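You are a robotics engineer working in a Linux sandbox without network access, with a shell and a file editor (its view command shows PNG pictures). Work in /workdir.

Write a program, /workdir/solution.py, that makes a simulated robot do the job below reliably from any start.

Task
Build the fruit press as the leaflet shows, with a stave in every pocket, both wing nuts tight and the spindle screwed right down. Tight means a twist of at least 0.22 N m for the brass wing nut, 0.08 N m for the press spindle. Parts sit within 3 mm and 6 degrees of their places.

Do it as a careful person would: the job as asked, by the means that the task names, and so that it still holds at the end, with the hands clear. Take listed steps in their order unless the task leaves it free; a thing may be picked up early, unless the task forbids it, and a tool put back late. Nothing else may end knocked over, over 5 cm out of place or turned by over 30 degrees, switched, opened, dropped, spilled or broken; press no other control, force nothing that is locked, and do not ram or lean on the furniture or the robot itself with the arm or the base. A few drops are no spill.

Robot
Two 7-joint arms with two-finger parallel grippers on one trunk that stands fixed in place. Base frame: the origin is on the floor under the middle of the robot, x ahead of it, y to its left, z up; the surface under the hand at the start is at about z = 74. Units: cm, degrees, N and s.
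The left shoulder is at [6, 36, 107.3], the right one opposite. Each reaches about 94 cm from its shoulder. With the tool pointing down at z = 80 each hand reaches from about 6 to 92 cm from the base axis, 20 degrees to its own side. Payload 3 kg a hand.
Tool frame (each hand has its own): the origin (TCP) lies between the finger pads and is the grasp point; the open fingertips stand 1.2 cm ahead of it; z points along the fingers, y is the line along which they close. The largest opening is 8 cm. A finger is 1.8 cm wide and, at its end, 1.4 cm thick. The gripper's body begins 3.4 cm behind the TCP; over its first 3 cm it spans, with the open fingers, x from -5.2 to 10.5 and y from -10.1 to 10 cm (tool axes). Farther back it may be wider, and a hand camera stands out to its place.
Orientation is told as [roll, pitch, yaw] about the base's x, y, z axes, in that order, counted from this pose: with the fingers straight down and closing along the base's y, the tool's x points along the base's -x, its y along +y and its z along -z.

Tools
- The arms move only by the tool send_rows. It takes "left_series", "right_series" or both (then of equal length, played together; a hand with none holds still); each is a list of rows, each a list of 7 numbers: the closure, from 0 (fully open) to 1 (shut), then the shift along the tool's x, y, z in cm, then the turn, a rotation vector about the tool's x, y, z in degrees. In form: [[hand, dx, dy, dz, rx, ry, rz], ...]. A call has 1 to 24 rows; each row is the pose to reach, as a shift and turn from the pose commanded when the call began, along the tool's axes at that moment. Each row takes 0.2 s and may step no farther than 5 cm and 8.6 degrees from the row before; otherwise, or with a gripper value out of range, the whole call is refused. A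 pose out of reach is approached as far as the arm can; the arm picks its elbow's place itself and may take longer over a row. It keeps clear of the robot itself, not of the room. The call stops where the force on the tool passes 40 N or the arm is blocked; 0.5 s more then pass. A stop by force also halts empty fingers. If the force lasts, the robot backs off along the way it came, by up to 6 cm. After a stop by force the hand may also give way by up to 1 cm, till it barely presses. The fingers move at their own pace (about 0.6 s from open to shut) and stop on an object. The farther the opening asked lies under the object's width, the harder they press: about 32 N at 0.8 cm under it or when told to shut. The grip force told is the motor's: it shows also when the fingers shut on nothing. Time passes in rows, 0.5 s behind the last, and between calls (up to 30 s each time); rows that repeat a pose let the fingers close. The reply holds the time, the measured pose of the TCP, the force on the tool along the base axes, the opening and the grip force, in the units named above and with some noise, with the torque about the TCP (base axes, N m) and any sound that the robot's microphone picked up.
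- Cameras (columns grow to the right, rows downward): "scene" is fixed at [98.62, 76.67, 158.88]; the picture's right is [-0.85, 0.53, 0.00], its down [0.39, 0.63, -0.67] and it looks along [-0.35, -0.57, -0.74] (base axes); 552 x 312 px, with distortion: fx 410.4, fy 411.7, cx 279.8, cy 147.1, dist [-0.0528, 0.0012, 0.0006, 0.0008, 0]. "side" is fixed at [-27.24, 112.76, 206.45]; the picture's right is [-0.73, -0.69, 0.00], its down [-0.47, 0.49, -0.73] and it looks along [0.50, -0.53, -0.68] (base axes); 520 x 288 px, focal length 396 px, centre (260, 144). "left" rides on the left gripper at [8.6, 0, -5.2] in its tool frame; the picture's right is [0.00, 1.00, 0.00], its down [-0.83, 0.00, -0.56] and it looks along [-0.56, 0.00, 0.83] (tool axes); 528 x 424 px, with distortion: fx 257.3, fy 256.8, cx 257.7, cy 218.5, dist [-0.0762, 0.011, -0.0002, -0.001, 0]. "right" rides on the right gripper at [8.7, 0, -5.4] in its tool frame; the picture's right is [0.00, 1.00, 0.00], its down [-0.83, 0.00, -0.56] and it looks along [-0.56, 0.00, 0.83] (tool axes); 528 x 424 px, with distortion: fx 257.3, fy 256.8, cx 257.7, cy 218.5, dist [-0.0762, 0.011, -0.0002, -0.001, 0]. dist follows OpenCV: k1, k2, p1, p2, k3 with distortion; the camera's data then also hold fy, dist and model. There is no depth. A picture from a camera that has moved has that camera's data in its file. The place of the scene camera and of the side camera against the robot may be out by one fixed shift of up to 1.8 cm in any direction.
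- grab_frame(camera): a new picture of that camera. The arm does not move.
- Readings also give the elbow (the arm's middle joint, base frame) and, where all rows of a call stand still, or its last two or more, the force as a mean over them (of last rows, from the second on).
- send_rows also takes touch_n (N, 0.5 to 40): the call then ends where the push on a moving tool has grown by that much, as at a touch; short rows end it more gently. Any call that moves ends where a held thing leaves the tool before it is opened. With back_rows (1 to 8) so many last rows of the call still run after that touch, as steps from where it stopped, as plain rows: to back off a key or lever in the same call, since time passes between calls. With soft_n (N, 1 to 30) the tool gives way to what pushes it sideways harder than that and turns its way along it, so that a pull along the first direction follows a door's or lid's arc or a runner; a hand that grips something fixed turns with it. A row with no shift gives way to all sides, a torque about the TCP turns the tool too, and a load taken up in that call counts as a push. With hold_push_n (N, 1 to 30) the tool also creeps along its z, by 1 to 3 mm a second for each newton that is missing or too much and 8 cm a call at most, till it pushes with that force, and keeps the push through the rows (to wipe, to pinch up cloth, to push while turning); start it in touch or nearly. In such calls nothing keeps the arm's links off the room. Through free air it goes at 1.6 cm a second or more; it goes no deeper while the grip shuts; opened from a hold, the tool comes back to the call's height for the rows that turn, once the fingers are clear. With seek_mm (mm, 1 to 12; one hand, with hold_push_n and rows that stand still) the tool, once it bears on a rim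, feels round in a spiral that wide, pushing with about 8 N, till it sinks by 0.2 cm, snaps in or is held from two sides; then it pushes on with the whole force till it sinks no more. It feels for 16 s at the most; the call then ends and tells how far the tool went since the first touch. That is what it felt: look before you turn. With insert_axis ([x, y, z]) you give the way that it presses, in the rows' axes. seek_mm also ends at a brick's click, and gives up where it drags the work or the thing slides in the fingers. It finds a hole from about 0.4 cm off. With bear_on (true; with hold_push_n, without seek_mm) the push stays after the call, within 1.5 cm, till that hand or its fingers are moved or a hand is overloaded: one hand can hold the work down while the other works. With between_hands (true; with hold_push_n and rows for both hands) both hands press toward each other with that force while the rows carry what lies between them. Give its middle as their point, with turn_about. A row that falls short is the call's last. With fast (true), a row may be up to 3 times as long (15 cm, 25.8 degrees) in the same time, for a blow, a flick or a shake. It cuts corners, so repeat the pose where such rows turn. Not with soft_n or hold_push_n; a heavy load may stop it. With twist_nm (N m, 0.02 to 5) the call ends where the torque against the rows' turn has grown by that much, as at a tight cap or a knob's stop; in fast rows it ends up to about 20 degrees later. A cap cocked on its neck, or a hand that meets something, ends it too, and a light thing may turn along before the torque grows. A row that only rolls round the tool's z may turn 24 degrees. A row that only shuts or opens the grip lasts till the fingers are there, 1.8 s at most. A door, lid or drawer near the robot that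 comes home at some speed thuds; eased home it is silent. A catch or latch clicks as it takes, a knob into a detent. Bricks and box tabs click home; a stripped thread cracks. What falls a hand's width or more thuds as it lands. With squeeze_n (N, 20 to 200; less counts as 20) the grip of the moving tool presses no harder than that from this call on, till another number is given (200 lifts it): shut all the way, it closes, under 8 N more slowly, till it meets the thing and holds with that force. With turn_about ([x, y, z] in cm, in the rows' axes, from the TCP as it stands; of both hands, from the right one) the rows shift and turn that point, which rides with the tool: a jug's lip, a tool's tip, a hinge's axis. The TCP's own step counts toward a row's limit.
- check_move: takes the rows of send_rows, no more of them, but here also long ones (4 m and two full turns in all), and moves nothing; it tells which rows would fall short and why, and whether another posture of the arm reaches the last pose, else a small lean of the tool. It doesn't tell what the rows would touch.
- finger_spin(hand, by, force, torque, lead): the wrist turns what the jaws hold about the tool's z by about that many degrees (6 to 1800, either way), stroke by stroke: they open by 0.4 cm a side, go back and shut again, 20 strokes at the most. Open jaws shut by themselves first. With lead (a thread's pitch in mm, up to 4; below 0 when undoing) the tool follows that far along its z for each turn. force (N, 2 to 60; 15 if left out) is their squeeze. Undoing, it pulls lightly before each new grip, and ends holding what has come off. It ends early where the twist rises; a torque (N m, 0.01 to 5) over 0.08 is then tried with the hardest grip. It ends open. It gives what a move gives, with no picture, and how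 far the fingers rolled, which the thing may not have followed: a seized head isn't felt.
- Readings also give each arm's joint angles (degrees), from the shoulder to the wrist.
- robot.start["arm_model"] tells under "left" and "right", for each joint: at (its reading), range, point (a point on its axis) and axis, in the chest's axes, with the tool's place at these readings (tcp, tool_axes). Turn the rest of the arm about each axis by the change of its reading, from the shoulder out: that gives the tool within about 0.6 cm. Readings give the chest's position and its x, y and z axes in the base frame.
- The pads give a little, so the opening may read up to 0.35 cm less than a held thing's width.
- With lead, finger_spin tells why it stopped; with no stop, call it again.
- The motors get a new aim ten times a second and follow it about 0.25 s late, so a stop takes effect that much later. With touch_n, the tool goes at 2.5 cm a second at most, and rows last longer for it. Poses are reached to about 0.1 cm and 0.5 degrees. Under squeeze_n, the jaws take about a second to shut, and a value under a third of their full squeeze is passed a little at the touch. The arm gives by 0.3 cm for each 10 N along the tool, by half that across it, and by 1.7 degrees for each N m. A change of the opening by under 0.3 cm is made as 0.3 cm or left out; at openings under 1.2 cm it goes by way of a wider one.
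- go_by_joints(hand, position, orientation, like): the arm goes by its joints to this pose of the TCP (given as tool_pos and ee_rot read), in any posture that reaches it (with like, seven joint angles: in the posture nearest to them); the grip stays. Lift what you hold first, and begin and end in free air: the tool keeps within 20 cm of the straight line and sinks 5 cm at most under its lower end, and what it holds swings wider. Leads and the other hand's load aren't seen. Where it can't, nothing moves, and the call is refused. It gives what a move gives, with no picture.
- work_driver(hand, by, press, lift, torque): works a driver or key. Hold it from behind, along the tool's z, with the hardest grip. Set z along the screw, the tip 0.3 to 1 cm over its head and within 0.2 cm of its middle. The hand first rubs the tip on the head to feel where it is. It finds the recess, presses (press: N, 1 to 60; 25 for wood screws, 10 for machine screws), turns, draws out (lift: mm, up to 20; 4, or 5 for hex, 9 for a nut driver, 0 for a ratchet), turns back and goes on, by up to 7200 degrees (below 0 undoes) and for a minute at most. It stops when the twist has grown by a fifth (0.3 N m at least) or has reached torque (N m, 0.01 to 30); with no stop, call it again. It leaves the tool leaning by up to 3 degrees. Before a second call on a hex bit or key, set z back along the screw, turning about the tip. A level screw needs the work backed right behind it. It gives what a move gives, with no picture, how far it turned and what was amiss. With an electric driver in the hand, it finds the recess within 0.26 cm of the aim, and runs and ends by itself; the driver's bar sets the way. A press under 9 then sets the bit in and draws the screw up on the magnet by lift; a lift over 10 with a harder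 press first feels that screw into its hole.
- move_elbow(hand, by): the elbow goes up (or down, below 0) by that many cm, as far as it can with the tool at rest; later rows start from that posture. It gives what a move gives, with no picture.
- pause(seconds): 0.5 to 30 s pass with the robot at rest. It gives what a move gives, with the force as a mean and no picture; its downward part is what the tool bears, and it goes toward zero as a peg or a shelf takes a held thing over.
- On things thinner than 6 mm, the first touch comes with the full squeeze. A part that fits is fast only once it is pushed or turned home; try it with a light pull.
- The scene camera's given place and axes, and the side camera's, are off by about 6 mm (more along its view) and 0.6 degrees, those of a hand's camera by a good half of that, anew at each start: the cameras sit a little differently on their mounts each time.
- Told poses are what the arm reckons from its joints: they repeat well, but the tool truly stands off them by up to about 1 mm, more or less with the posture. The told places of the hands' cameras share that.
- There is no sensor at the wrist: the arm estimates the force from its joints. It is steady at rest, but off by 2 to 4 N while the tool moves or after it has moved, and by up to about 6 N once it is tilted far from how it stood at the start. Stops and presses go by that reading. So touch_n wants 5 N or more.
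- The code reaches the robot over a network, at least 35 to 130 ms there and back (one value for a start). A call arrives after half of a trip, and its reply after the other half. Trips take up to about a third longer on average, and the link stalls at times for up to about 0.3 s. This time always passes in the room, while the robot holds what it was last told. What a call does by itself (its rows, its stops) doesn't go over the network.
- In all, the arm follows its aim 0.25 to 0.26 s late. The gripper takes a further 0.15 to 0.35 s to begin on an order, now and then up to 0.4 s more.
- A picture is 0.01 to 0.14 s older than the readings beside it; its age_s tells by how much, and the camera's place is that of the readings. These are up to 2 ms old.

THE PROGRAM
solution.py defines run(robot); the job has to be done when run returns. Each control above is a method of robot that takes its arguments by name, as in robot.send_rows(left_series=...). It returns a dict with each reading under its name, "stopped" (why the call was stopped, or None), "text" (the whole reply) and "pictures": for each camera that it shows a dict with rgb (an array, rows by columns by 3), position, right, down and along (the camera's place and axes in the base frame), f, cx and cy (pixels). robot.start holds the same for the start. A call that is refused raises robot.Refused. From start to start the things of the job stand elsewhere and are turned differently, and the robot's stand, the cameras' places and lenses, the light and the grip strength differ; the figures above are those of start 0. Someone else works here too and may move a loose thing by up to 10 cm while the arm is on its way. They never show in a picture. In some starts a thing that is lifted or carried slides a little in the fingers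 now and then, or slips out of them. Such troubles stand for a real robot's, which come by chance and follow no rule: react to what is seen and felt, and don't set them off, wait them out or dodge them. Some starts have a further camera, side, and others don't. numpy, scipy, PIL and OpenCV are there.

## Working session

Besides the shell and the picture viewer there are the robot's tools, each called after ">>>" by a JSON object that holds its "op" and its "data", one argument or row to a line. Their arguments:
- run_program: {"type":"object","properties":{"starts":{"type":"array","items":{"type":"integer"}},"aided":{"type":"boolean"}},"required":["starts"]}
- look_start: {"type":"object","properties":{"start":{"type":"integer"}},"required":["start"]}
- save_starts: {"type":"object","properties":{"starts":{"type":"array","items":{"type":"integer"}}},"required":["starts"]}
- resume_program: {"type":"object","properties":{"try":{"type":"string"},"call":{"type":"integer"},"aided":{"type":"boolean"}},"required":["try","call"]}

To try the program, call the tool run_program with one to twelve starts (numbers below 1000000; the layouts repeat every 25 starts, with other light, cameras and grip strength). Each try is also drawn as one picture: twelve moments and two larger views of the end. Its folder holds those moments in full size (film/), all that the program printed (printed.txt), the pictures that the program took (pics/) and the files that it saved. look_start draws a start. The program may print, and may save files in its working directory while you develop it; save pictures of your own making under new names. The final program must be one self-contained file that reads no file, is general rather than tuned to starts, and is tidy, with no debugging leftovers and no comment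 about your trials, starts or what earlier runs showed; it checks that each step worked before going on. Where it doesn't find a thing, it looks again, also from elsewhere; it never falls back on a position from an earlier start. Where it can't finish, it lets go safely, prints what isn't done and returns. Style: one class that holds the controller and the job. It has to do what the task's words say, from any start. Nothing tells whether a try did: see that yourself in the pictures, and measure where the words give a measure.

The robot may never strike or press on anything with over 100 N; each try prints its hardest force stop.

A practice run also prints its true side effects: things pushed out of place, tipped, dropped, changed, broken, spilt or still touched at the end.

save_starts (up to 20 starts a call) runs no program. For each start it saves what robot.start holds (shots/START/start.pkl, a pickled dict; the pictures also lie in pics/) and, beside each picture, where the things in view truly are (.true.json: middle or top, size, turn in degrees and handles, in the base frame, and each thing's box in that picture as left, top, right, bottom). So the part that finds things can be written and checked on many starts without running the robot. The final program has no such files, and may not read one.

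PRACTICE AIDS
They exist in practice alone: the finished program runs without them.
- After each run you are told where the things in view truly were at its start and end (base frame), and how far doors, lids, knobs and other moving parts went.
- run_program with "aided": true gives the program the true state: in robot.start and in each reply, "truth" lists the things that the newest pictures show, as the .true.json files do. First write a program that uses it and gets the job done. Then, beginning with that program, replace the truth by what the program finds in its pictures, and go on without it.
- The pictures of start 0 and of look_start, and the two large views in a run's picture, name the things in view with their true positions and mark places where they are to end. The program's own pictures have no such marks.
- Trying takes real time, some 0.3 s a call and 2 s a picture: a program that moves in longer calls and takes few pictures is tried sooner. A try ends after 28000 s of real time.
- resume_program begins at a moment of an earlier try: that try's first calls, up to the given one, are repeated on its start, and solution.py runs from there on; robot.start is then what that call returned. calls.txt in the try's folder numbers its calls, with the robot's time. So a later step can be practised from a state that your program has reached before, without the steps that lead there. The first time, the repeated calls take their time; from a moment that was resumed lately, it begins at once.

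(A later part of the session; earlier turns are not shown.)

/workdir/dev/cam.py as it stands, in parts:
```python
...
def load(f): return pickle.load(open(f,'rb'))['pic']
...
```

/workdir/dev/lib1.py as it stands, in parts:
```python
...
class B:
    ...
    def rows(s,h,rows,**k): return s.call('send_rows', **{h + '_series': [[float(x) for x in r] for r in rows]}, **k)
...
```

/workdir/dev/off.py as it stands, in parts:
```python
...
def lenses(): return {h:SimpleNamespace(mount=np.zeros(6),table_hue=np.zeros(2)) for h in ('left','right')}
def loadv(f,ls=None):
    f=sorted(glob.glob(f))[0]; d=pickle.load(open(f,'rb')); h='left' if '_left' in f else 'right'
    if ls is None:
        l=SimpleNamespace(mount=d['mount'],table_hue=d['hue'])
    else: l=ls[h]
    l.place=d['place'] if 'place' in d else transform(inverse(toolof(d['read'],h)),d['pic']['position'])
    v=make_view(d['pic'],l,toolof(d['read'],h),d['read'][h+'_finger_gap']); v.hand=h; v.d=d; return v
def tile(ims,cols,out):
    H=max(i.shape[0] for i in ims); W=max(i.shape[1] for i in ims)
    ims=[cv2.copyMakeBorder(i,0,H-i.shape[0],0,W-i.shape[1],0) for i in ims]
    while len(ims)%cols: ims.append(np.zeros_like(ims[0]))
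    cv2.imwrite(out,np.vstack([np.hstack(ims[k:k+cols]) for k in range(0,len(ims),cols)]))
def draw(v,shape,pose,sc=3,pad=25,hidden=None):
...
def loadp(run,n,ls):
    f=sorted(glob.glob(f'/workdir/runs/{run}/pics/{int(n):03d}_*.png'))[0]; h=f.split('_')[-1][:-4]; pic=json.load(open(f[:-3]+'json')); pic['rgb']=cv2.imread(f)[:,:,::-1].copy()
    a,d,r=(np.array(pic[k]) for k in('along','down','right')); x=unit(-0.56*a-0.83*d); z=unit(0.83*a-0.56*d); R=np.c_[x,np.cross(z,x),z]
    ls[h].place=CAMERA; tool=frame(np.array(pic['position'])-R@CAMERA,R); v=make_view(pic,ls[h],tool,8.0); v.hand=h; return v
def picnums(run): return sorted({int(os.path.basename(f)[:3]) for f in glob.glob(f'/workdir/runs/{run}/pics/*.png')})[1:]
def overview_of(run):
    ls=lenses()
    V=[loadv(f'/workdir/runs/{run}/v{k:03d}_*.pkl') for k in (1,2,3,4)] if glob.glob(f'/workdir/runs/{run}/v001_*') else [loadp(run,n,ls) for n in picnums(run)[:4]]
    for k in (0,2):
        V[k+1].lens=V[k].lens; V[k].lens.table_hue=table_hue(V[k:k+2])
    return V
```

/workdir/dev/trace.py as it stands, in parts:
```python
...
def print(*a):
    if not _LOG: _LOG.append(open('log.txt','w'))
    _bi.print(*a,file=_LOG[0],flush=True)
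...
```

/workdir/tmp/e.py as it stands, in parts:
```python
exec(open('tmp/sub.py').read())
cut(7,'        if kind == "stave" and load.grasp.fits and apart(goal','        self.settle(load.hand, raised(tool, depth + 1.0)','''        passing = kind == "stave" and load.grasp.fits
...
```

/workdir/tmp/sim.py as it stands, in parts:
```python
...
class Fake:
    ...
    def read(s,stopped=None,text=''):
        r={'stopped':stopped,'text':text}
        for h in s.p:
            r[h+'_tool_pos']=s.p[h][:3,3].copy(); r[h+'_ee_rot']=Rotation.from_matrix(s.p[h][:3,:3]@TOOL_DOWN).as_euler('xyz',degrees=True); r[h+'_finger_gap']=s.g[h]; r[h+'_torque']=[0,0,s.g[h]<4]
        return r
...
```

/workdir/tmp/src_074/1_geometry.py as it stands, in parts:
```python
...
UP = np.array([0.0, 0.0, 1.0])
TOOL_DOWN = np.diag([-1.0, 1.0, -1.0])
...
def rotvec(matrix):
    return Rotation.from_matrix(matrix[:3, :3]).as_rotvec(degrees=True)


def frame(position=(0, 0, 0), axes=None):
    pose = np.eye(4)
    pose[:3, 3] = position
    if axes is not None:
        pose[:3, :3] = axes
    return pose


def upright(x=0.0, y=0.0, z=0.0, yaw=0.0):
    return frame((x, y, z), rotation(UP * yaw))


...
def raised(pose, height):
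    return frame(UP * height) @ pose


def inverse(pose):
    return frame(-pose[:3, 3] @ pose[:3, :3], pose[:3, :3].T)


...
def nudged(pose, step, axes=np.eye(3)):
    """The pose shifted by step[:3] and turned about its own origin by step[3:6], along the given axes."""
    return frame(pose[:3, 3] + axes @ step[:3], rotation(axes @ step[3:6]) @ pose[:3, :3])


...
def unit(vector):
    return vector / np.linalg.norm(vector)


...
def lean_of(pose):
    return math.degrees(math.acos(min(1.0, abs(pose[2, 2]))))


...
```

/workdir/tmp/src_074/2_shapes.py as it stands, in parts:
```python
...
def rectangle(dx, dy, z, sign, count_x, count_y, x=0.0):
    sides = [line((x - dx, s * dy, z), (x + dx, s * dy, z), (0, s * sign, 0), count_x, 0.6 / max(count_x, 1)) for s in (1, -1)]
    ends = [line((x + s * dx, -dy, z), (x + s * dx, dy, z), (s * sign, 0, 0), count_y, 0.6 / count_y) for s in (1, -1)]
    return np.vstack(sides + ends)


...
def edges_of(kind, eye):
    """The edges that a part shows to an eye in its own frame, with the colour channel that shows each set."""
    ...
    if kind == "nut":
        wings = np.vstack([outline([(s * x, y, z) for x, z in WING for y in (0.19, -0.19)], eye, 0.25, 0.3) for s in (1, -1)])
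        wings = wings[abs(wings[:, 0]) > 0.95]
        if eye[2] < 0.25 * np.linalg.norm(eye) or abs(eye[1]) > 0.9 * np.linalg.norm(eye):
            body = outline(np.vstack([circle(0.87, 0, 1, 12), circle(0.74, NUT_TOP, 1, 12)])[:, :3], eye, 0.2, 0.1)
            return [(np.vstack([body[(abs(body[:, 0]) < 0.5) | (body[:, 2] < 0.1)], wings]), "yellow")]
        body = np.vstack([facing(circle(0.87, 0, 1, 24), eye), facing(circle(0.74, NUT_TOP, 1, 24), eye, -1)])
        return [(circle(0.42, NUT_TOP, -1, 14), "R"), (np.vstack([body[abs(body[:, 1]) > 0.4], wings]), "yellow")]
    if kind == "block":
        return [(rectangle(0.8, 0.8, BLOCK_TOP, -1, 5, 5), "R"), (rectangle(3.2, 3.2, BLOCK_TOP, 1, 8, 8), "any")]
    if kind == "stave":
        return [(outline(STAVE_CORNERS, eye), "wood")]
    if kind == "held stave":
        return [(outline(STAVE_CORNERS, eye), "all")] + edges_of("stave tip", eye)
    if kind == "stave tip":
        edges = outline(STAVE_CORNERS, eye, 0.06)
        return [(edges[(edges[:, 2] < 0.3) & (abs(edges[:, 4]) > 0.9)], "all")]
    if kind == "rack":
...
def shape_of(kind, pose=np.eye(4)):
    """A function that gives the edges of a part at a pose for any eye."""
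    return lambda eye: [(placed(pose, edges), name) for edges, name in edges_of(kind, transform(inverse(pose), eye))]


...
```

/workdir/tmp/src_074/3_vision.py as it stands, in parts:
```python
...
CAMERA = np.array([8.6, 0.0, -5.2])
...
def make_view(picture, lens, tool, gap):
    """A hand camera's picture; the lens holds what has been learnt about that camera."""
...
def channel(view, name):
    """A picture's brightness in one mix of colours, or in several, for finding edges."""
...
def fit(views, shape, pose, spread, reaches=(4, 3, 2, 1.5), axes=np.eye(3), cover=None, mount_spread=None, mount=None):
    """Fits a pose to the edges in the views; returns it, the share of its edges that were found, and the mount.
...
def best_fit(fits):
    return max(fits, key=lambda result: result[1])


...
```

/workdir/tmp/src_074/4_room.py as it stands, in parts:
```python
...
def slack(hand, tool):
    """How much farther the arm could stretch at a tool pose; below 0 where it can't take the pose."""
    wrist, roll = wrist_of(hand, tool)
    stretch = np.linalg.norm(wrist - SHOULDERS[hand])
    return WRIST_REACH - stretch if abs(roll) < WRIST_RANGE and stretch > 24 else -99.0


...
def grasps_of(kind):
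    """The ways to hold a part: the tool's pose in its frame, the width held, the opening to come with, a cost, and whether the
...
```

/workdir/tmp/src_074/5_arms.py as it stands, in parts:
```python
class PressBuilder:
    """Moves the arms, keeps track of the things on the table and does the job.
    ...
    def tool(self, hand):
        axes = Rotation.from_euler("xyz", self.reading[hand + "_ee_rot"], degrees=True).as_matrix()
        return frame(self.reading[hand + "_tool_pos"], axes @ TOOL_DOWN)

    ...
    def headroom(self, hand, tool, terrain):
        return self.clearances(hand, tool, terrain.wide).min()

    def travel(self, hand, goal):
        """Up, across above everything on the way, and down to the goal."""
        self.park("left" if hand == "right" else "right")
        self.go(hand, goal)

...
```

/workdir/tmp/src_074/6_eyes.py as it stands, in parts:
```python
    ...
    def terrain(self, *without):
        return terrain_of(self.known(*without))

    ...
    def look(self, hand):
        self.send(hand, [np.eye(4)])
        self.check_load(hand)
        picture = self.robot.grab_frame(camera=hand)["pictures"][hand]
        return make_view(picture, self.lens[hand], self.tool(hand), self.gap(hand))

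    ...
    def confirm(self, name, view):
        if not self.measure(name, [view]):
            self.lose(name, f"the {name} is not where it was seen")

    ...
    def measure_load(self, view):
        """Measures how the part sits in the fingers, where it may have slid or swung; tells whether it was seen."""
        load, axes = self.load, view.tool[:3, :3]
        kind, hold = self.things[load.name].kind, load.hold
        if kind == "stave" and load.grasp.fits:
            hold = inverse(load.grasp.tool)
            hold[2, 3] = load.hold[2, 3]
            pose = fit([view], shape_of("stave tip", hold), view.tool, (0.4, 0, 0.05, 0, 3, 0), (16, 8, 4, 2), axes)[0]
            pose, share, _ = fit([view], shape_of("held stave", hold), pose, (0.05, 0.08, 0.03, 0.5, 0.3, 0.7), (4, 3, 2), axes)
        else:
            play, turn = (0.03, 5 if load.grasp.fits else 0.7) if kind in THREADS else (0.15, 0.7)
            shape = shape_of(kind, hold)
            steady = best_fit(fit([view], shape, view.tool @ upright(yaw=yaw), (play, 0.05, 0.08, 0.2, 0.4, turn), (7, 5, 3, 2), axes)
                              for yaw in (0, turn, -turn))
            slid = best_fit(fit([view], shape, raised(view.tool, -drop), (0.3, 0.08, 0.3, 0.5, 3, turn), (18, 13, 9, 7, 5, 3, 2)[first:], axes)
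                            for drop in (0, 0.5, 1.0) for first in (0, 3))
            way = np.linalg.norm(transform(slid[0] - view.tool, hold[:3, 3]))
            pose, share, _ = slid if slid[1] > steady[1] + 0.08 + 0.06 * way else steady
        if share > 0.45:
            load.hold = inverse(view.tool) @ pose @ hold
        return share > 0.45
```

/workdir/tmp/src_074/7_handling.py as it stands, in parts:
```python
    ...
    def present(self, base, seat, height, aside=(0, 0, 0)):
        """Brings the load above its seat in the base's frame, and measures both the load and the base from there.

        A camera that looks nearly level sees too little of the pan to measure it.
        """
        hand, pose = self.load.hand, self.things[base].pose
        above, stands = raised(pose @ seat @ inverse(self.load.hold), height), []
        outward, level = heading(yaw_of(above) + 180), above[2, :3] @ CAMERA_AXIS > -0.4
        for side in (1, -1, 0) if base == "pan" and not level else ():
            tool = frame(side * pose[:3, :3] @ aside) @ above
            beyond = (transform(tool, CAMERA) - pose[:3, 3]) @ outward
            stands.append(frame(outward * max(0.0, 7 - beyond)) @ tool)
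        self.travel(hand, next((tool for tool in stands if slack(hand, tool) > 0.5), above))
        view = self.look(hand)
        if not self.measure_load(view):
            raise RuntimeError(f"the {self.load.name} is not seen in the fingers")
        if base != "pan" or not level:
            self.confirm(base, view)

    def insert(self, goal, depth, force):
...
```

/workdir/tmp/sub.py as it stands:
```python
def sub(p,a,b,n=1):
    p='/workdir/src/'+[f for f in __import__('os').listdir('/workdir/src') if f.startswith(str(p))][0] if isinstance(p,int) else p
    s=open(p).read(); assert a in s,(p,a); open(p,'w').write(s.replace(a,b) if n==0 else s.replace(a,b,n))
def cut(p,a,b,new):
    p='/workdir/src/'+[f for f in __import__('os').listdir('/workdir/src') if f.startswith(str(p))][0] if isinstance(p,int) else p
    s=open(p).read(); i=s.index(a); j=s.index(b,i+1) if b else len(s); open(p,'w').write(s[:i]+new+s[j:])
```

View /workdir/tmp/a.png

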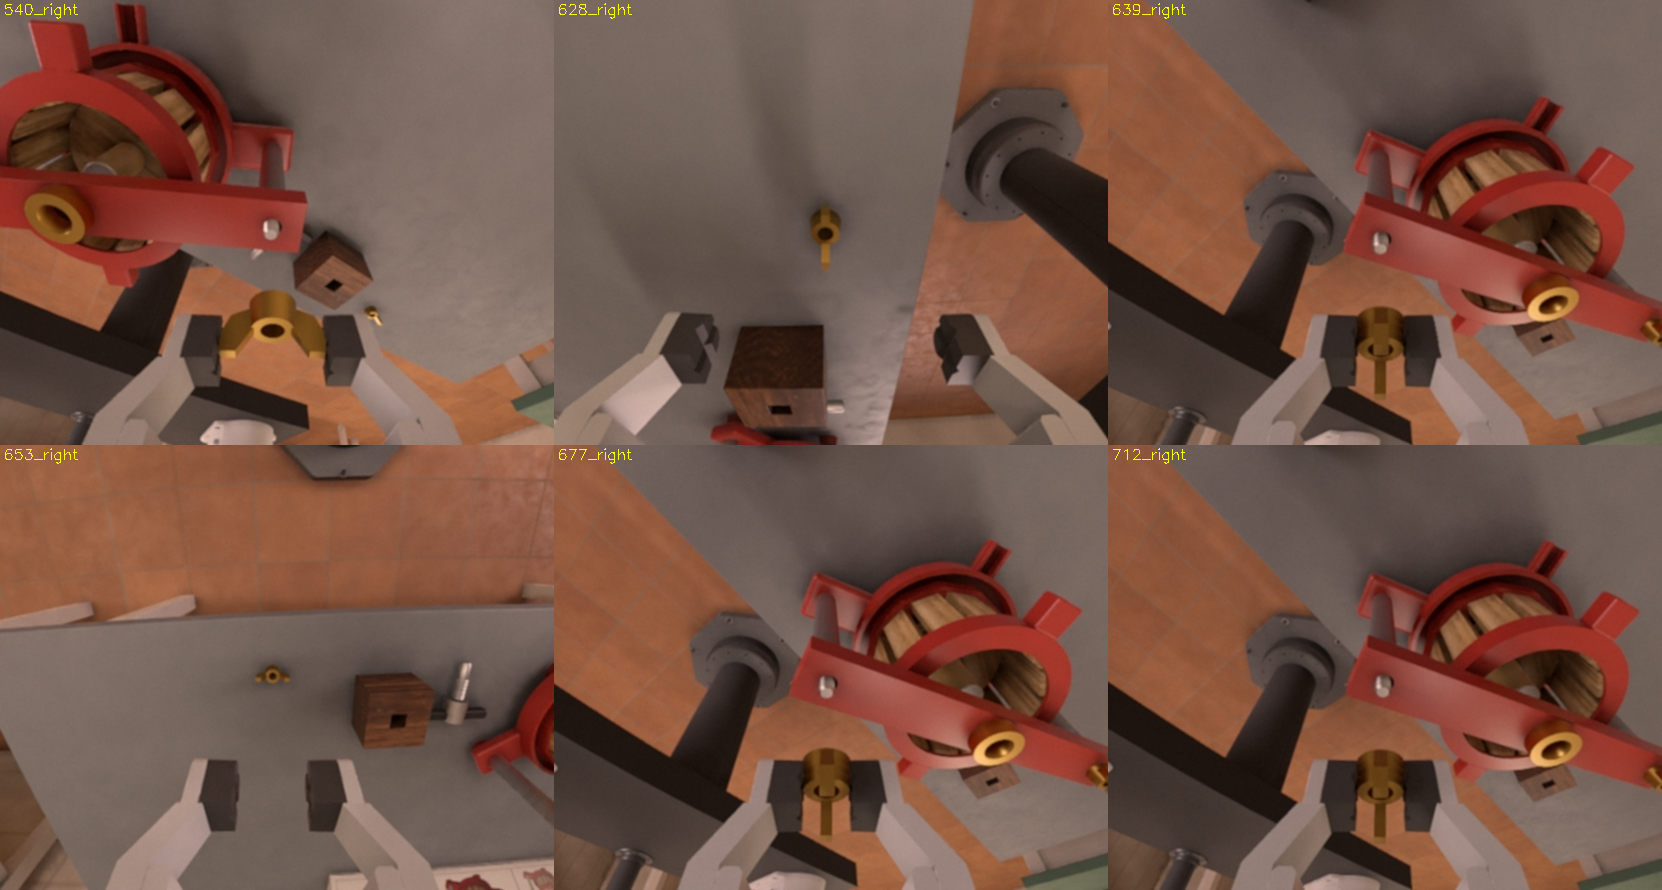

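```bash
cd /workdir && sed -n '15,33p;61,94p;166,192p' src/3_vision.py; sed -n '22,27p' src/6_eyes.py; cat > tmp/n1.py <<'E'
exec(open('dev/off.py').read())
V=overview_of('076_start262'); ls={v.hand:v.lens for v in V}
ims=[]
for n,g,gap in ((540,None,3.4),(639,0,1.65),(677,0,1.65),(712,0,1.65)):
    v=loadp('076_start262',n,ls); pic=json.load(open(glob.glob(f'runs/076_start262/pics/{n}_*.json')[0])); pic['rgb']=v.rgb.astype(np.uint8)
    v=make_view(pic,ls['right'],v.tool,gap)
    grasp=grasps_of('nut')[6 if g is None else 0]
    b=PressBuilder.__new__(PressBuilder); b.things={'n':SimpleNamespace(kind='nut')}; b.load=SimpleNamespace(name='n',hold=inverse(grasp.tool),grasp=grasp)
    shape=shape_of('nut',b.load.hold)
    r=best_fit(fit([v],shape,v.tool@upright(yaw=y),(0.03,0.05,0.08,0.2,0.4,5),(7,5,3,2),v.tool[:3,:3]) for y in (0,5,-5))
    print(n,r[1],(inverse(v.tool)@r[0])[:3,3],b.measure_load(v))
    ims.append(draw(v,shape,r[0],4)); c=channel(v,'yellow'); c=c if c.ndim==2 else c[...,0]
    ims.append(cv2.resize(cv2.cvtColor(np.uint8(np.clip((c[270:390,200:320]-c[270:390,200:320].min())/np.ptp(c[270:390,200:320])*255,0,255)),cv2.COLOR_GRAY2BGR),None,fx=3,fy=3))
tile(ims,8,'tmp/a.png')
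E
python3 tmp/n1.py
```

```text
def make_view(picture, lens, tool, gap):
    """A hand camera's picture; the lens holds what has been learnt about that camera."""
    u, _, vt = np.linalg.svd(np.array([picture["right"], picture["down"], picture["along"]], float).T)
    view = SimpleNamespace(rgb=picture["rgb"].astype(np.float32), lens=lens, tool=tool, cache={},
                           told=frame(transform(tool, lens.place), u @ vt),
                           focal=np.array([picture["f"], picture.get("fy", picture["f"])]),
                           centre=np.array([picture["cx"], picture["cy"]]),
                           distortion=np.array(picture.get("dist", np.zeros(5)), float))
    view.open = np.ones(view.rgb.shape[:2], np.uint8)
    view.open[:3] = view.open[-28:] = view.open[:, :3] = view.open[:, -3:] = 0
    for low, high in finger_boxes(gap):
        for side in (1, -1):
            corners = [(x, side * y, z) for x in (low[0], high[0]) for y in (low[1], high[1]) for z in (low[2], high[2])]
            hull = cv2.convexHull(project(view, transform(tool, corners)).astype(np.int32))
            cv2.fillConvexPoly(view.open, hull, 0)
            cv2.polylines(view.open, [hull], True, 0, 7)
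    return view


def channel(view, name):
    """A picture's brightness in one mix of colours, or in several, for finding edges."""
    if name not in view.cache:
        wood = (-1, 3, -2)
        weights = {"R": (1, 0, 0), "red": (0.8, -1.1, 0), "yellow": (0.3, 0.7, -1), "wood": wood, "grey": (0.4, 0.3, 0.3),
                   "any": (0.4, 0.3, 0.3), "dark": (-0.4, -0.3, -0.3), "all": np.c_[np.eye(3), wood]}
        view.cache[name] = view.rgb @ np.float32(weights[name])
    return view.cache[name]


def hues(view):
    logs = np.log(cv2.GaussianBlur(view.rgb, (0, 0), 0.6) + 8)
    return np.dstack([logs[..., 0] - logs[..., 1], logs[..., 1] - logs[..., 2]]), logs.mean(2)


def colour_class(view, name):
    """How much each pixel belongs to a class of colours, from 0 to 1."""
    if "classes" not in view.cache:
        def ramp(value, width):
            return np.clip(value / width, 0, 1).astype(np.float32)
        hue, light = hues(view)
        a, b = np.moveaxis(hue - view.lens.table_hue, -1, 0)
        around = median_filter(cv2.resize(light, None, fx=0.125, fy=0.125, interpolation=cv2.INTER_AREA), 11)
        contrast = light - cv2.resize(around, light.shape[::-1])
        red, plain = ramp(a - b - 0.12, 0.25), 1 - ramp(abs(a + b) - 0.22, 0.15)
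        view.cache["classes"] = {
            "red": red, "yellow": ramp(b - 0.22, 0.2) * ramp(b - a, 0.12), "warm": ramp(a + b - 0.22, 0.2) * (1 - red),
            "wood": ramp(b - 0.15, 0.12) * ramp(b - a, 0.08),
            "steel": ramp(contrast - 0.02, 0.2) * plain, "black": ramp(-contrast - 0.2, 0.4) * plain,
            "ridge": ramp(light - cv2.GaussianBlur(light, (0, 0), 3) - 0.02, 0.06) * plain,
            "hole": ramp(cv2.GaussianBlur(light, (0, 0), 6) - light - 0.1, 0.4)}
    return view.cache["classes"][name]


def find_edges(view, edges, name, reach, mount):
    """Looks along each edge's normal for the nearest strong step: its pixel, the normal, whether there is one.

    In several colours at once, for the outline of a plain body, it takes the first strong step on the way out.
    """
    pixels = project(view, edges[:, :3], mount)
    along = project(view, edges[:, :3] + 0.02 * edges[:, 3:6], mount) - pixels
    along /= np.linalg.norm(along, axis=1)[:, None] + 1e-9
    normal = np.c_[-along[:, 1], along[:, 0]]
    normal *= np.where(((project(view, edges[:, :3] + 0.02 * edges[:, 6:], mount) - pixels) * normal).sum(1) < 0, -1, 1)[:, None]
    steps = np.arange(-reach - 2, reach + 2.01, 0.25)
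    track = pixels[:, None] + steps[:, None] * normal[:, None]
    width = 3 if name == "all" else 1
    profile = np.mean([sample(channel(view, name), track + k * along[:, None], cv2.INTER_CUBIC) for k in range(-width, width + 1)], 0)
    slope = -4 * gaussian_filter1d(profile, 2.0, axis=1, order=1)
    if name in ("any", "all"):
        slope = abs(slope) if name == "any" else np.sqrt((slope ** 2).mean(2))
    peak = (slope >= np.roll(slope, 1, 1)) & (slope >= np.roll(slope, -1, 1)) & (abs(steps) <= reach)
    if name == "all":
        peak &= slope > np.maximum(0.3 * (slope * peak).max(1, keepdims=True), 3.5)
        peak &= peak.cumsum(1) == 1
    row, at = np.arange(len(edges)), np.where(peak, slope * np.exp(-0.5 * (steps / reach) ** 2), -1).argmax(1).clip(1, len(steps) - 2)
    before, top, after = slope[row, at - 1], slope[row, at], slope[row, at + 1]
    offset = steps[at] + 0.125 * (before - after) / np.minimum(before - 2 * top + after, -1e-6)
    return pixels + offset[:, None] * normal, normal, peak[row, at] & (top > 2.0)


    def look(self, hand):
        self.send(hand, [np.eye(4)])
        self.check_load(hand)
        picture = self.robot.grab_frame(camera=hand)["pictures"][hand]
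        return make_view(picture, self.lens[hand], self.tool(hand), self.gap(hand))

540 0.6666666666666666 [ 0.053  0.058 -0.142] True
639 0.4038461538461538 [ 0.     0.047 -0.226] False
677 0.4083992696287279 [ 0.018  0.037 -0.118] False
712 0.3584905660377358 [ 0.007  0.05  -0.167] False
```

View /workdir/tmp/a.png

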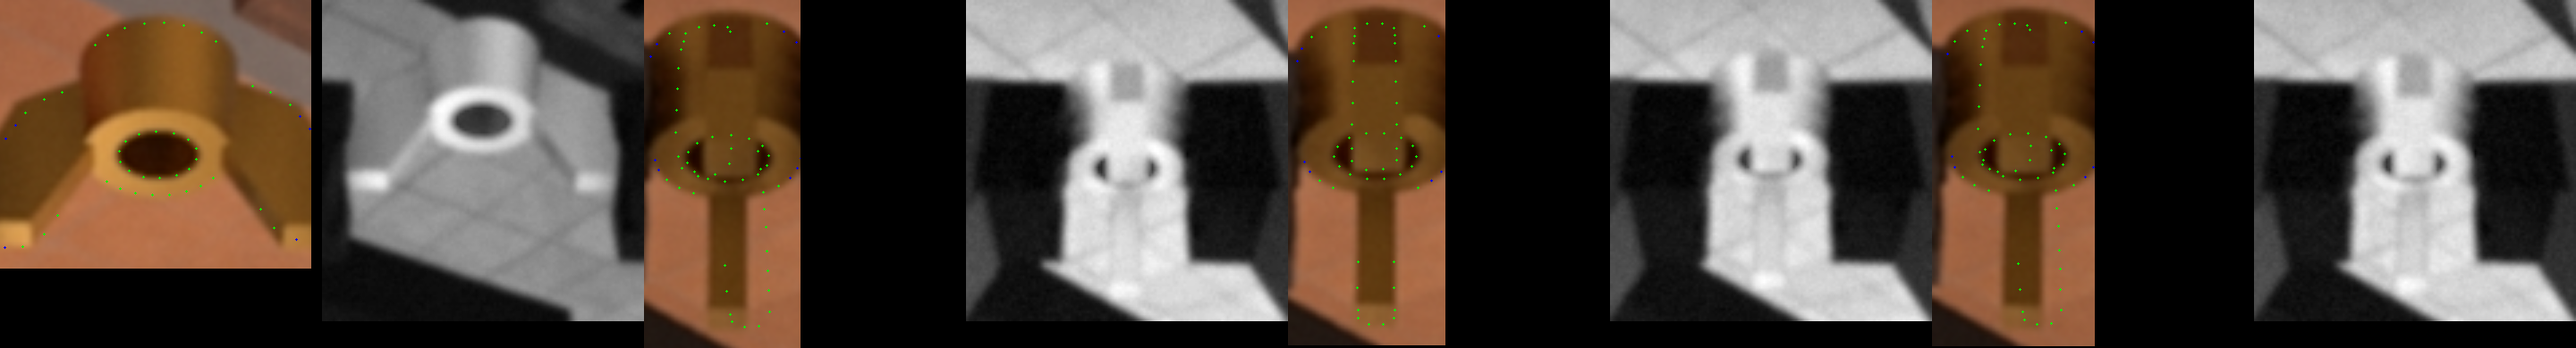

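```bash
cd /workdir && cat > tmp/n2.py <<'E'
exec(open('dev/off.py').read())
out=[]
G=grasps_of('nut')
for d in sorted(glob.glob('runs/07[456]_start*'))[int(sys.argv[1])::2]:
    run=d[5:]; ls=lenses()
    for n in picnums(run):
        f=glob.glob(f'{d}/pics/{n:03d}_*.json')[0]; pic=json.load(open(f))
        a,dn=np.array(pic['along']),np.array(pic['down']); x=unit(-0.56*a-0.83*dn); z=unit(0.83*a-0.56*dn); R=np.c_[x,np.cross(z,x),z]; p=np.array(pic['position'])-R@CAMERA
        if n<400 or z[2]>-0.995 or not 93.5<p[2]<97.5: continue
        v=loadp(run,n,ls); v.lens.table_hue=np.zeros(2); h=v.hand; pic['rgb']=v.rgb.astype(np.uint8)
        best=None
        for grasp,gap in ((G[0],1.65),(G[6],3.35)):
            w=make_view(pic,ls[h],v.tool,gap); hold=inverse(grasp.tool); res=[]
            for ch in ('yellow','wood'):
                base=shape_of('nut',hold); shape=lambda eye:[(e,ch if c=='yellow' else c) for e,c in base(eye)]
                r=best_fit(fit([w],shape,w.tool@upright(yaw=y),(0.03,0.05,0.08,0.2,0.4,5),(7,5,3,2),w.tool[:3,:3]) for y in (0,5,-5))
                m=inverse(w.tool)@r[0]; res.append((r[1],m[:3,3],rotvec(m)[2]))
            if best is None or max(r[0] for r in res)>max(r[0] for r in best[1]): best=(gap,res)
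        print(run[-3:],n,h[0],best[0],' | '.join(f'{s:.2f} {t.round(2)} {y:5.1f}' for s,t,y in best[1]),flush=True)
E
(python3 tmp/n2.py 0 > tmp/d1.txt & python3 tmp/n2.py 1 > tmp/d2.txt; wait); cat tmp/d1.txt tmp/d2.txt | sort | tr -s ' ' | sed 's/\[ /[/g' | awk '{print}' | head -100
```

```text
228 466 l 1.65 0.00 [0. 0. 0.] -0.0 | 0.21 [0.02 0.02 -0.09] -7.1
228 489 r 1.65 0.17 [0.01 -0.1 0.12] 12.0 | 0.30 [0.01 -0.01 0.09] 1.1
228 510 r 1.65 0.57 [0.01 0.08 0.06] -16.5 | 0.59 [0.02 0.08 0.05] 3.1
228 610 r 3.35 0.23 [-0.01 -0.06 0.03] 22.3 | 0.50 [0.02 -0.05 0.05] 7.8
229 498 l 1.65 0.11 [0.02 0.01 0.24] 0.0 | 0.21 [0.01 0.05 0.03] 0.5
229 524 r 3.35 0.14 [-0.01 -0.08 -0.03] -1.4 | 0.29 [-0.01 -0.12 -0.01] -1.6
229 544 r 1.65 0.32 [-0.04 -0.03 -0.25] -9.9 | 0.48 [-0.01 0.16 -0.18] -4.3
229 633 r 3.35 0.93 [-0.11 -0.11 -0.24] -3.7 | 0.90 [-0.1 -0.09 -0.25] -3.9
230 459 l 1.65 0.00 [0. 0. 0.] 0.0 | 0.38 [-0.01 0.05 -0.03] 0.2
230 484 r 1.65 0.19 [-0.02 -0.11 -0.19] -4.5 | 0.43 [-0. -0.01 -0.16] 5.3
230 507 l 3.35 0.14 [0.03 0.01 0.1 ] 15.8 | 0.40 [0.02 0.12 -0.01] 10.4
230 603 r 1.65 0.53 [-0. -0.02 0.06] 8.8 | 0.57 [0.03 -0.03 0.11] 8.6
231 520 l 3.35 0.20 [-0. -0.01 -0.02] 0.8 | 0.44 [-0.01 0.12 -0.02] 16.1
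231 566 r 1.65 0.00 [0. 0. 0.] 0.0 | 0.17 [0.01 -0.04 0.12] -2.9
231 586 r 1.65 0.72 [0.02 -0.02 0.06] 0.4 | 0.74 [0.02 -0.02 0.06] 0.5
231 684 r 3.35 0.83 [-0.03 -0.01 -0.04] -1.2 | 0.93 [-0.03 -0.01 -0.04] 1.0
232 491 l 1.65 0.00 [0. 0. 0.] -0.0 | 0.15 [-0.01 0.11 -0.07] -7.7
232 515 r 1.65 0.00 [0. 0. 0.] -0.0 | 0.20 [-0.01 -0. -0.04] -1.1
232 538 r 3.35 0.81 [-0.04 -0.31 -0.09] -1.2 | 0.95 [-0.06 -0.31 -0.08] -0.6
232 652 r 3.35 0.91 [-0.06 -0.31 -0.07] -1.5 | 0.98 [-0.07 -0.31 -0.06] -1.5
233 520 l 3.35 0.00 [0. 0. 0.] -0.0 | 0.31 [0.04 -0.08 0.13] -0.1
233 589 r 3.35 0.77 [0.02 0.13 0.26] -0.8 | 0.95 [0.03 0.13 0.25] 1.2
233 702 r 1.65 0.38 [0.01 0.02 -0.04] -4.3 | 0.68 [0.02 0.13 0.24] -0.2
234 462 l 3.35 0.23 [-0.03 0.04 -0.17] -10.7 | 0.40 [-0.01 0.08 0.11] 0.2
234 485 r 1.65 0.17 [0.01 -0.13 0.06] -3.4 | 0.47 [-0.02 -0.03 -0.04] -3.9
234 509 r 3.35 0.79 [-0.04 0.14 0.08] 1.6 | 0.95 [-0.05 0.14 0.09] 1.5
234 606 r 1.65 0.75 [-0.01 0.16 0.1 ] 0.8 | 0.80 [0. 0.16 0.09] 0.9
235 531 l 1.65 0.21 [0.01 0.08 0.08] -15.1 | 0.30 [-0. -0.07 0.07] -5.2
235 571 r 1.65 0.25 [-0.02 -0.05 -0.22] -5.8 | 0.47 [-0.01 0.01 -0.04] 5.1
235 592 r 3.35 0.93 [0.09 0.34 0.17] -0.5 | 0.95 [0.11 0.34 0.16] -0.7
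235 714 r 1.65 0.46 [0. 0.11 0.09] -10.3 | 0.48 [-0.01 0.14 0.02] -9.7
236 550 l 3.35 0.20 [0. 0.02 0.09] -24.4 | 0.29 [0.01 -0.09 0.11] 7.2
236 575 r 1.65 0.25 [-0.01 0.05 -0.08] 10.9 | 0.40 [0.01 -0.05 -0.08] 5.9
236 599 r 1.65 0.63 [-0.01 -0. 0.24] -0.3 | 0.72 [-0.01 0.01 0.24] 0.3
236 696 r 1.65 0.72 [0. -0.02 0.24] -0.0 | 0.74 [-0. -0.02 0.24] 0.1
237 526 l 1.65 0.24 [-0. 0.15 0.14] -12.0 | 0.61 [-0.02 0.01 0.07] -6.0
237 574 r 3.35 0.77 [-0.08 -0.02 0.38] -1.8 | 0.58 [-0.06 -0.01 0.32] 0.0
237 664 r 3.35 0.34 [-0.05 -0.02 -0.23] 14.9 | 0.57 [-0.07 -0.01 -0.21] -6.6
238 527 l 3.35 0.16 [-0.01 -0.01 -0.08] -15.0 | 0.39 [0.01 0.01 0.03] -15.7
238 552 r 1.65 0.26 [0.01 -0.1 -0.08] 3.6 | 0.43 [0. 0.05 -0.03] -9.7
238 573 r 3.35 0.30 [0.02 0.07 0.22] 11.0 | 0.31 [0.02 -0.21 0.07] -3.1
238 705 r 3.35 0.64 [-0.02 0.19 0.05] 1.4 | 0.64 [-0.05 0.19 0.07] 6.7
239 526 l 1.65 0.19 [-0.01 -0.04 -0.02] -7.3 | 0.51 [-0.03 -0. 0. ] -6.6
239 549 r 1.65 0.28 [-0.01 0. -0.05] 11.5 | 0.46 [-0. 0.07 -0.05] -8.3
239 570 r 3.35 0.80 [-0.1 0.07 -0.14] 1.1 | 0.95 [-0.12 0.07 -0.13] 0.4
239 669 r 3.35 0.90 [-0.1 0.08 -0.07] -0.7 | 0.90 [-0.11 0.08 -0.06] 1.7
240 528 l 3.35 0.14 [-0.02 0.25 -0.16] -2.7 | 0.33 [-0.04 -0.04 -0.14] -0.2
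240 552 r 1.65 0.28 [0. -0.01 -0.01] 12.5 | 0.55 [-0.01 0.03 0.06] -3.8
240 575 r 1.65 0.43 [-0. -0.09 0.06] 5.9 | 0.54 [0. -0.1 0.06] 6.0
240 682 r 1.65 0.70 [0.04 -0.22 0.08] 0.5 | 0.75 [0.03 -0.22 0.08] -0.1
241 469 l 3.35 0.14 [-0. 0.18 -0.04] -5.3 | 0.21 [-0.02 0.12 -0.21] -5.2
241 495 r 3.35 0.22 [-0. 0.14 -0.04] -0.0 | 0.51 [0.02 0.15 -0.08] 12.8
241 516 r 1.65 0.36 [-0. 0.01 -0.01] -9.0 | 0.53 [0. -0.1 0.02] 9.9
241 605 r 1.65 0.36 [-0. 0.03 -0.01] -8.7 | 0.43 [0.01 0.09 0.05] -6.9
242 509 l 1.65 0.15 [-0.01 0.1 -0.13] -0.5 | 0.30 [0. 0.05 0.01] 2.5
242 533 r 3.35 0.00 [0. 0. 0.] 0.0 | 0.31 [-0.01 0.07 -0.03] -1.7
242 555 r 1.65 0.32 [-0.03 -0.06 -0.14] 6.1 | 0.40 [-0.03 -0.09 -0.17] 5.2
242 645 l 3.35 0.88 [-0.01 -0.05 -0.16] -1.6 | 0.88 [0. -0.05 -0.17] -0.7
243 496 l 3.35 0.00 [0. 0. 0.] 0.0 | 0.29 [-0. -0.1 0.08] -3.8
243 499 l 3.35 0.00 [0. 0. 0.] 0.0 | 0.19 [0.02 -0.05 0.14] -10.7
243 518 l 1.65 0.11 [0.01 0.11 0.12] 3.7 | 0.22 [0.01 -0.11 0.09] 2.1
243 574 r 1.65 0.49 [-0.02 -0.01 -0.27] 7.1 | 0.40 [0.02 -0.02 -0.04] 7.1
243 662 r 1.65 0.30 [-0. -0.03 0.12] 8.5 | 0.42 [0.01 0.09 0.1 ] 4.2
244 482 l 1.65 0.00 [0. 0. 0.] 0.0 | 0.43 [0. 0.02 -0.03] 4.1
244 506 r 3.35 0.32 [0. 0.02 -0.03] -0.2 | 0.39 [0.01 0.02 -0.01] -8.7
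244 527 r 3.35 0.57 [0.01 -0.09 0.25] 10.3 | 0.75 [-0.03 -0.09 0.28] -11.0
244 620 r 3.35 0.29 [0.01 0.17 0.07] -10.0 | 0.43 [0.02 0.06 0.09] -5.6
245 551 l 1.65 0.00 [0. 0. 0.] 0.0 | 0.19 [0.01 0.07 0.12] -2.1
245 574 r 1.65 0.28 [-0.01 0.06 -0.11] 2.9 | 0.40 [-0.01 0.02 -0.09] 2.9
245 596 r 1.65 0.21 [0.01 0.1 -0. ] -7.6 | 0.30 [0.01 0.11 0.01] -7.4
245 695 r 1.65 0.37 [0.01 0.06 0.1 ] -8.8 | 0.45 [-0. 0.07 0.1 ] -8.7
246 500 l 1.65 0.19 [0.01 -0.01 0.16] -11.4 | 0.32 [-0.01 -0.05 0.12] 6.7
246 547 r 1.65 0.65 [0.01 -0.14 -0. ] 0.2 | 0.70 [0. -0.14 0. ] 0.2
246 680 r 3.35 0.85 [-0.07 -0.13 -0. ] -2.7 | 0.95 [-0.08 -0.13 -0. ] -2.0
247 489 l 3.35 0.20 [0.02 0.05 0.13] -8.5 | 0.56 [-0.02 -0.04 -0.08] 7.2
247 515 r 1.65 0.16 [-0. 0.1 -0.01] 0.9 | 0.42 [-0.02 0.01 -0.04] -1.6
247 537 r 1.65 0.54 [0.02 -0.11 0.09] 9.3 | 0.56 [0.01 -0.12 0.08] 8.9
247 632 r 1.65 0.53 [0.01 -0.12 0.04] 9.1 | 0.52 [0.02 -0.13 0.04] 9.2Traceback (most recent call last):
  File "/workdir/tmp/n2.py", line 7, in <module>
    f=glob.glob(f'{d}/pics/{n:03d}_*.json')[0]; pic=json.load(open(f))
      ~~~~~~~~~~~~~~~~~~~~~~~~~~~~~~~~~~~~~^^^
IndexError: list index out of range
Traceback (most recent call last):
  File "/workdir/tmp/n2.py", line 7, in <module>
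    f=glob.glob(f'{d}/pics/{n:03d}_*.json')[0]; pic=json.load(open(f))
      ~~~~~~~~~~~~~~~~~~~~~~~~~~~~~~~~~~~~~^^^
IndexError: list index out of range
```

```bash
cd /workdir && cat > tmp/n3.py <<'E'
exec(open('dev/off.py').read())
G=grasps_of('nut'); rows=[]
W={'yellow':(0.3,0.7,-1),'b1':(-0.4,1.2,-0.8),'b2':(-0.2,1.1,-0.9),'b3':(-0.6,1.6,-1.0)}
def test(w,grasp):
    hold=inverse(grasp.tool); res=[]
    for ch,wt in W.items():
        w.cache[ch]=w.rgb@np.float32(wt)
        base=shape_of('nut',hold); shape=lambda eye:[(e,ch if c=='yellow' else c) for e,c in base(eye)]
        r=best_fit(fit([w],shape,w.tool@upright(yaw=y),(0.03,0.05,0.08,0.2,0.4,5),(7,5,3,2),w.tool[:3,:3]) for y in (0,5,-5))
        m=inverse(w.tool)@r[0]; res.append((r[1],*m[:3,3],rotvec(m)[2]))
    return res
for d in sorted(glob.glob('runs/0[567]*_start*'))[int(sys.argv[1])::2]:
    for f in sorted(glob.glob(d+'/v*.pkl'))[60:]:
        try: D=pickle.load(open(f,'rb'))
        except Exception: continue
        h='left' if '_left' in f else 'right'; gap=D['read'][h+'_finger_gap']; z=D['read'][h+'_tool_pos'][2]
        if not(93.5<z<97.5) or not (1.5<gap<1.8 or 3.25<gap<3.5) or D['read'][h+'_finger_force']<10: continue
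        v=loadv(f)
        if lean_of(v.tool@frame(axes=TOOL_DOWN))>3: continue
        rows.append((f,gap,test(v,G[0] if gap<2 else G[6])))
pickle.dump(rows,open(f'tmp/n3_{sys.argv[1]}.pkl','wb'))
E
(python3 tmp/n3.py 0 & python3 tmp/n3.py 1; wait); python3 - <<'E'
import pickle,numpy as np
np.set_printoptions(precision=2,suppress=True,linewidth=170)
R=pickle.load(open('/workdir/tmp/n3_0.pkl','rb'))+pickle.load(open('/workdir/tmp/n3_1.pkl','rb'))
for lo,hi in ((1,2),(3,4)):
    A=np.array([r[2] for r in R if lo<r[1]<hi]); print('gap',lo,len(A))
    for k,n in enumerate(('yellow','b1','b2','b3')):
        print(n,'share pct',np.percentile(A[:,k,0],(0,2,5,10,25,50)),'std xyz yaw',A[:,k,1:].std(0),'mean',A[:,k,1:].mean(0),'diff to yellow',np.percentile(abs(A[:,k,1:]-A[:,0,1:]),90,axis=0))
for r in sorted(R,key=lambda r:r[2][0][0])[:8]: print(r[0],r[1],np.array(r[2])[:,0])
E
```

```text
gap 1 127
yellow share pct [0.39 0.55 0.58 0.61 0.65 0.69] std xyz yaw [0.01 0.02 0.06 0.73] mean [0.   0.01 0.   0.02] diff to yellow [0. 0. 0. 0.]
b1 share pct [0.62 0.63 0.64 0.65 0.67 0.71] std xyz yaw [0.02 0.02 0.07 0.69] mean [-0.    0.01  0.   -0.05] diff to yellow [0.02 0.01 0.01 0.46]
b2 share pct [0.6  0.62 0.63 0.65 0.67 0.71] std xyz yaw [0.02 0.02 0.07 0.69] mean [ 0.    0.01  0.   -0.01] diff to yellow [0.01 0.01 0.01 0.45]
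b3 share pct [0.64 0.65 0.65 0.67 0.69 0.72] std xyz yaw [0.02 0.02 0.07 0.81] mean [-0.    0.01  0.   -0.06] diff to yellow [0.02 0.01 0.01 0.85]
gap 3 94
yellow share pct [0.14 0.59 0.79 0.81 0.87 0.91] std xyz yaw [0.03 0.02 0.09 4.09] mean [-0.01  0.02  0.04 -0.66] diff to yellow [0. 0. 0. 0.]
b1 share pct [0.75 0.88 0.9  0.93 0.93 0.95] std xyz yaw [0.03 0.02 0.11 2.66] mean [-0.01  0.02  0.05  0.67] diff to yellow [0.02 0.01 0.02 2.03]
b2 share pct [0.38 0.84 0.89 0.91 0.93 0.95] std xyz yaw [0.03 0.02 0.1  3.38] mean [-0.01  0.02  0.05  0.22] diff to yellow [0.02 0.   0.01 1.6 ]
b3 share pct [0.67 0.88 0.89 0.91 0.93 0.95] std xyz yaw [0.03 0.02 0.11 2.59] mean [-0.01  0.01  0.05  0.71] diff to yellow [0.02 0.01 0.02 2.1 ]
runs/073_start205/v083_left.pkl 3.37 [0.14 0.75 0.72 0.67]
runs/053_start87/v117_right.pkl 3.46 [0.33 0.96 0.38 0.96]
runs/067_start185/v096_right.pkl 1.52 [0.39 0.73 0.71 0.73]
runs/057_start100/v085_right.pkl 1.58 [0.51 0.62 0.6  0.64]
runs/067_start183/v102_right.pkl 1.6 [0.55 0.67 0.67 0.71]
runs/067_start191/v097_right.pkl 1.56 [0.55 0.63 0.61 0.65]
runs/057_start97/v083_right.pkl 1.6 [0.56 0.65 0.64 0.68]
runs/065_start166/v086_right.pkl 1.59 [0.56 0.64 0.63 0.64]
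```

```bash
cd /workdir && grep -c "not seen in the fingers" runs/0[567]*/printed.txt | grep -v ":0"; grep -h "not seen in the fingers" runs/0[567]*/printed.txt | sed 's/ [0-9]*  *is/ is/' | sort | uniq -c; grep -h "Trouble" runs/07[1-6]*/printed.txt | sed 's/stave [0-9]*/stave/' | sort | uniq -c | sort -rn | head -30; grep -n "measure_load\|load " dev/trace.py | head; ls runs/076_start260/pics | grep png | tr '\n' ' ' | cut -c1050-1500; grep -n -i "stop\|force" runs/076_start260/calls.txt | head
```

```text
runs/058_start112/printed.txt:1
runs/061_start134/printed.txt:1
runs/076_start262/printed.txt:9
      1 Trouble: the beam is not seen in the fingers.
      9 Trouble: the second nut is not seen in the fingers.
      1 Trouble: the stave is not seen in the fingers.
      9 Trouble: the spindle is not where it was seen.
      9 Trouble: the second nut is not seen in the fingers.
      9 Trouble: the drain is boxed in.
      7 Trouble: the second nut slipped out of the fingers.
      5 Trouble: the plate is not where it was seen.
      4 Trouble: the stave slipped out of the fingers.
      4 Trouble: the drain slipped out of the fingers.
      4 Trouble: the beam is not seen in its place.
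      2 Trouble: the spindle slipped out of the fingers.
      2 Trouble: the spindle has to be found first.
      2 Trouble: the first nut slipped out of the fingers.
      2 Trouble: the beam slipped out of the fingers.
      2 Trouble: the beam is not where it was seen.
      1 Trouble: the thread of the spindle does not catch.
      1 Trouble: the spindle does not get tight.
      1 Trouble: the hoop is not where it was seen.
      1 Trouble: the first nut is not where it was seen.
      1 Trouble: the fingers missed the stave.
      1 Trouble: the fingers missed the plate.
      1 Trouble: the fingers missed the hoop.
50:_wrap('measure_load',lambda s,r,v:f"    hold {s.load.hold[:3,3]} {rotvec(s.load.hold@frame(axes=TOOL_DOWN))}")
 467_left.png 474_right.png 486_right.png 489_right.png 492_right.png 495_right.png 499_right.png 510_right.png 517_right.png 524_left.png 538_left.png 548_left.png 557_left.png 561_right.png 572_right.png 582_right.png 585_right.png 595_right.png 686_right.png 700_right.png 711_right.png 724_right.png 727_right.png 730_right.png 807_left.png 813_right.png 824_right.png 836_left.png 934_left.png 937_left.png 
```

```bash
cd /workdir && grep -n "def shape_of" -A12 src/2_shapes.py; grep -n "def nudged" -A6 src/1_geometry.py; grep -h " load " runs/073_start205/log.txt | head -3
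```

```text
197:def shape_of(kind, pose=np.eye(4)):
198-    """A function that gives the edges of a part at a pose for any eye."""
199-    return lambda eye: [(placed(pose, edges), name) for edges, name in edges_of(kind, transform(inverse(pose), eye))]
200-
201-
202-def pattern_of(kind, x, y):
203-    """A part from above as layers: height over the table, colour class, where that is and where it is not."""
204-    r, ax, ay = np.hypot(x, y), abs(x), abs(y)
205-    if kind == "pan":
206-        arms, spout = (ax > 8) & (ax < 12.5) & (ay < 1.6), (ax < 0.9) & (y > 7.8) & (y < 9.8)
207-        return [(4.2, "red", r < 7.3, (r > 8.6) & (r < 10) & (ay > 3) & (ax > 2)),
208-                (2.6, "red", arms, (ax > 9.5) & (ax < 12.5) & (ay > 2.6) & (ay < 4)),
209-                (3.8, "red", spout, spout[::-1, ::-1])]
61:def nudged(pose, step, axes=np.eye(3)):
62-    """The pose shifted by step[:3] and turned about its own origin by step[3:6], along the given axes."""
63-    return frame(pose[:3, 3] + axes @ step[:3], rotation(axes @ step[3:6]) @ pose[:3, :3])
64-
65-
66-def between(start, end, share):
67-    return nudged(start, share * np.r_[end[:3, 3] - start[:3, 3], rotvec(end @ inverse(start))])
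```

```bash
cd /workdir && cat > tmp/p1.py <<'E'
exec(open('tmp/sub.py').read())
sub(2,'''    if kind == "block":
        return [(rectangle(0.8''','''    if kind == "held nut":
        return [(edges, "brass" if name == "yellow" else name) for edges, name in edges_of("nut", eye)]
    if kind == "block":
        return [(rectangle(0.8''')
sub(3,'''"wood": wood, "grey": (0.4, 0.3, 0.3),
                   "any": (0.4, 0.3, 0.3), "dark"''','''"brass": (-0.4, 1.2, -0.8), "wood": wood,
                   "grey": (0.4, 0.3, 0.3), "any": (0.4, 0.3, 0.3), "dark"''')
sub(6,'''            shape = shape_of(kind, hold)
            steady''','''            shape = shape_of("held nut" if kind == "nut" else kind, hold)
            steady''')
sub(7,'''        self.travel(hand, next((tool for tool in stands if slack(hand, tool) > 0.5), above))
        view = self.look(hand)
        if not self.measure_load(view):
            raise RuntimeError(f"the {self.load.name} is not seen in the fingers")
        if base != "pan" or not level:
            self.confirm(base, view)
''','''        stand = next((tool for tool in stands if slack(hand, tool) > 0.5), above)
        self.travel(hand, stand)
        view = self.look(hand)
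        if not self.measure_load(view):
            self.measure_load_turned(hand, stand)
            self.travel(hand, stand)
            view = self.look(hand)
        if base != "pan" or not level:
            self.confirm(base, view)

    def measure_load_turned(self, hand, stand):
        """Turns the hand till the load, with other things behind it and in another light, can be measured."""
        for turn in (55, -55, 110, -110):
            tool = nudged(stand, np.r_[0, 0, 0, UP * turn])
            tool = raised(tool, max(0.0, 2.5 - self.headroom(hand, tool, self.terrain())))
            if slack(hand, tool) > 0.5:
                self.travel(hand, tool)
                if self.measure_load(self.look(hand)):
                    return
        raise RuntimeError(f"the {self.load.name} is not seen in the fingers")
''')
E
python3 tmp/p1.py; grep -n '"brass"' -B1 -A2 src/3_vision.py; sed -i "s/shape=shape_of('nut',b.load.hold)/shape=shape_of('held nut',b.load.hold)/" tmp/n1.py; python3 tmp/n1.py; python3 tmp/tp.py 076_start260 4 0.8 474 486 489 499 700 711 724 730
```

```text
64-        wood = (-1, 3, -2)
65:        weights = {"R": (1, 0, 0), "red": (0.8, -1.1, 0), "yellow": (0.3, 0.7, -1), "brass": (-0.4, 1.2, -0.8), "wood": wood,
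66-                   "grey": (0.4, 0.3, 0.3), "any": (0.4, 0.3, 0.3), "dark": (-0.4, -0.3, -0.3), "all": np.c_[np.eye(3), wood]}
67-        view.cache[name] = view.rgb @ np.float32(weights[name])
540 0.8536585365853658 [ 0.061  0.056 -0.154] True
639 0.5283018867924528 [ 0.019  0.036 -0.244] True
677 0.5940353012781497 [ 0.035  0.064 -0.122] True
712 0.5660377358490566 [ 0.028  0.061 -0.183] True
```

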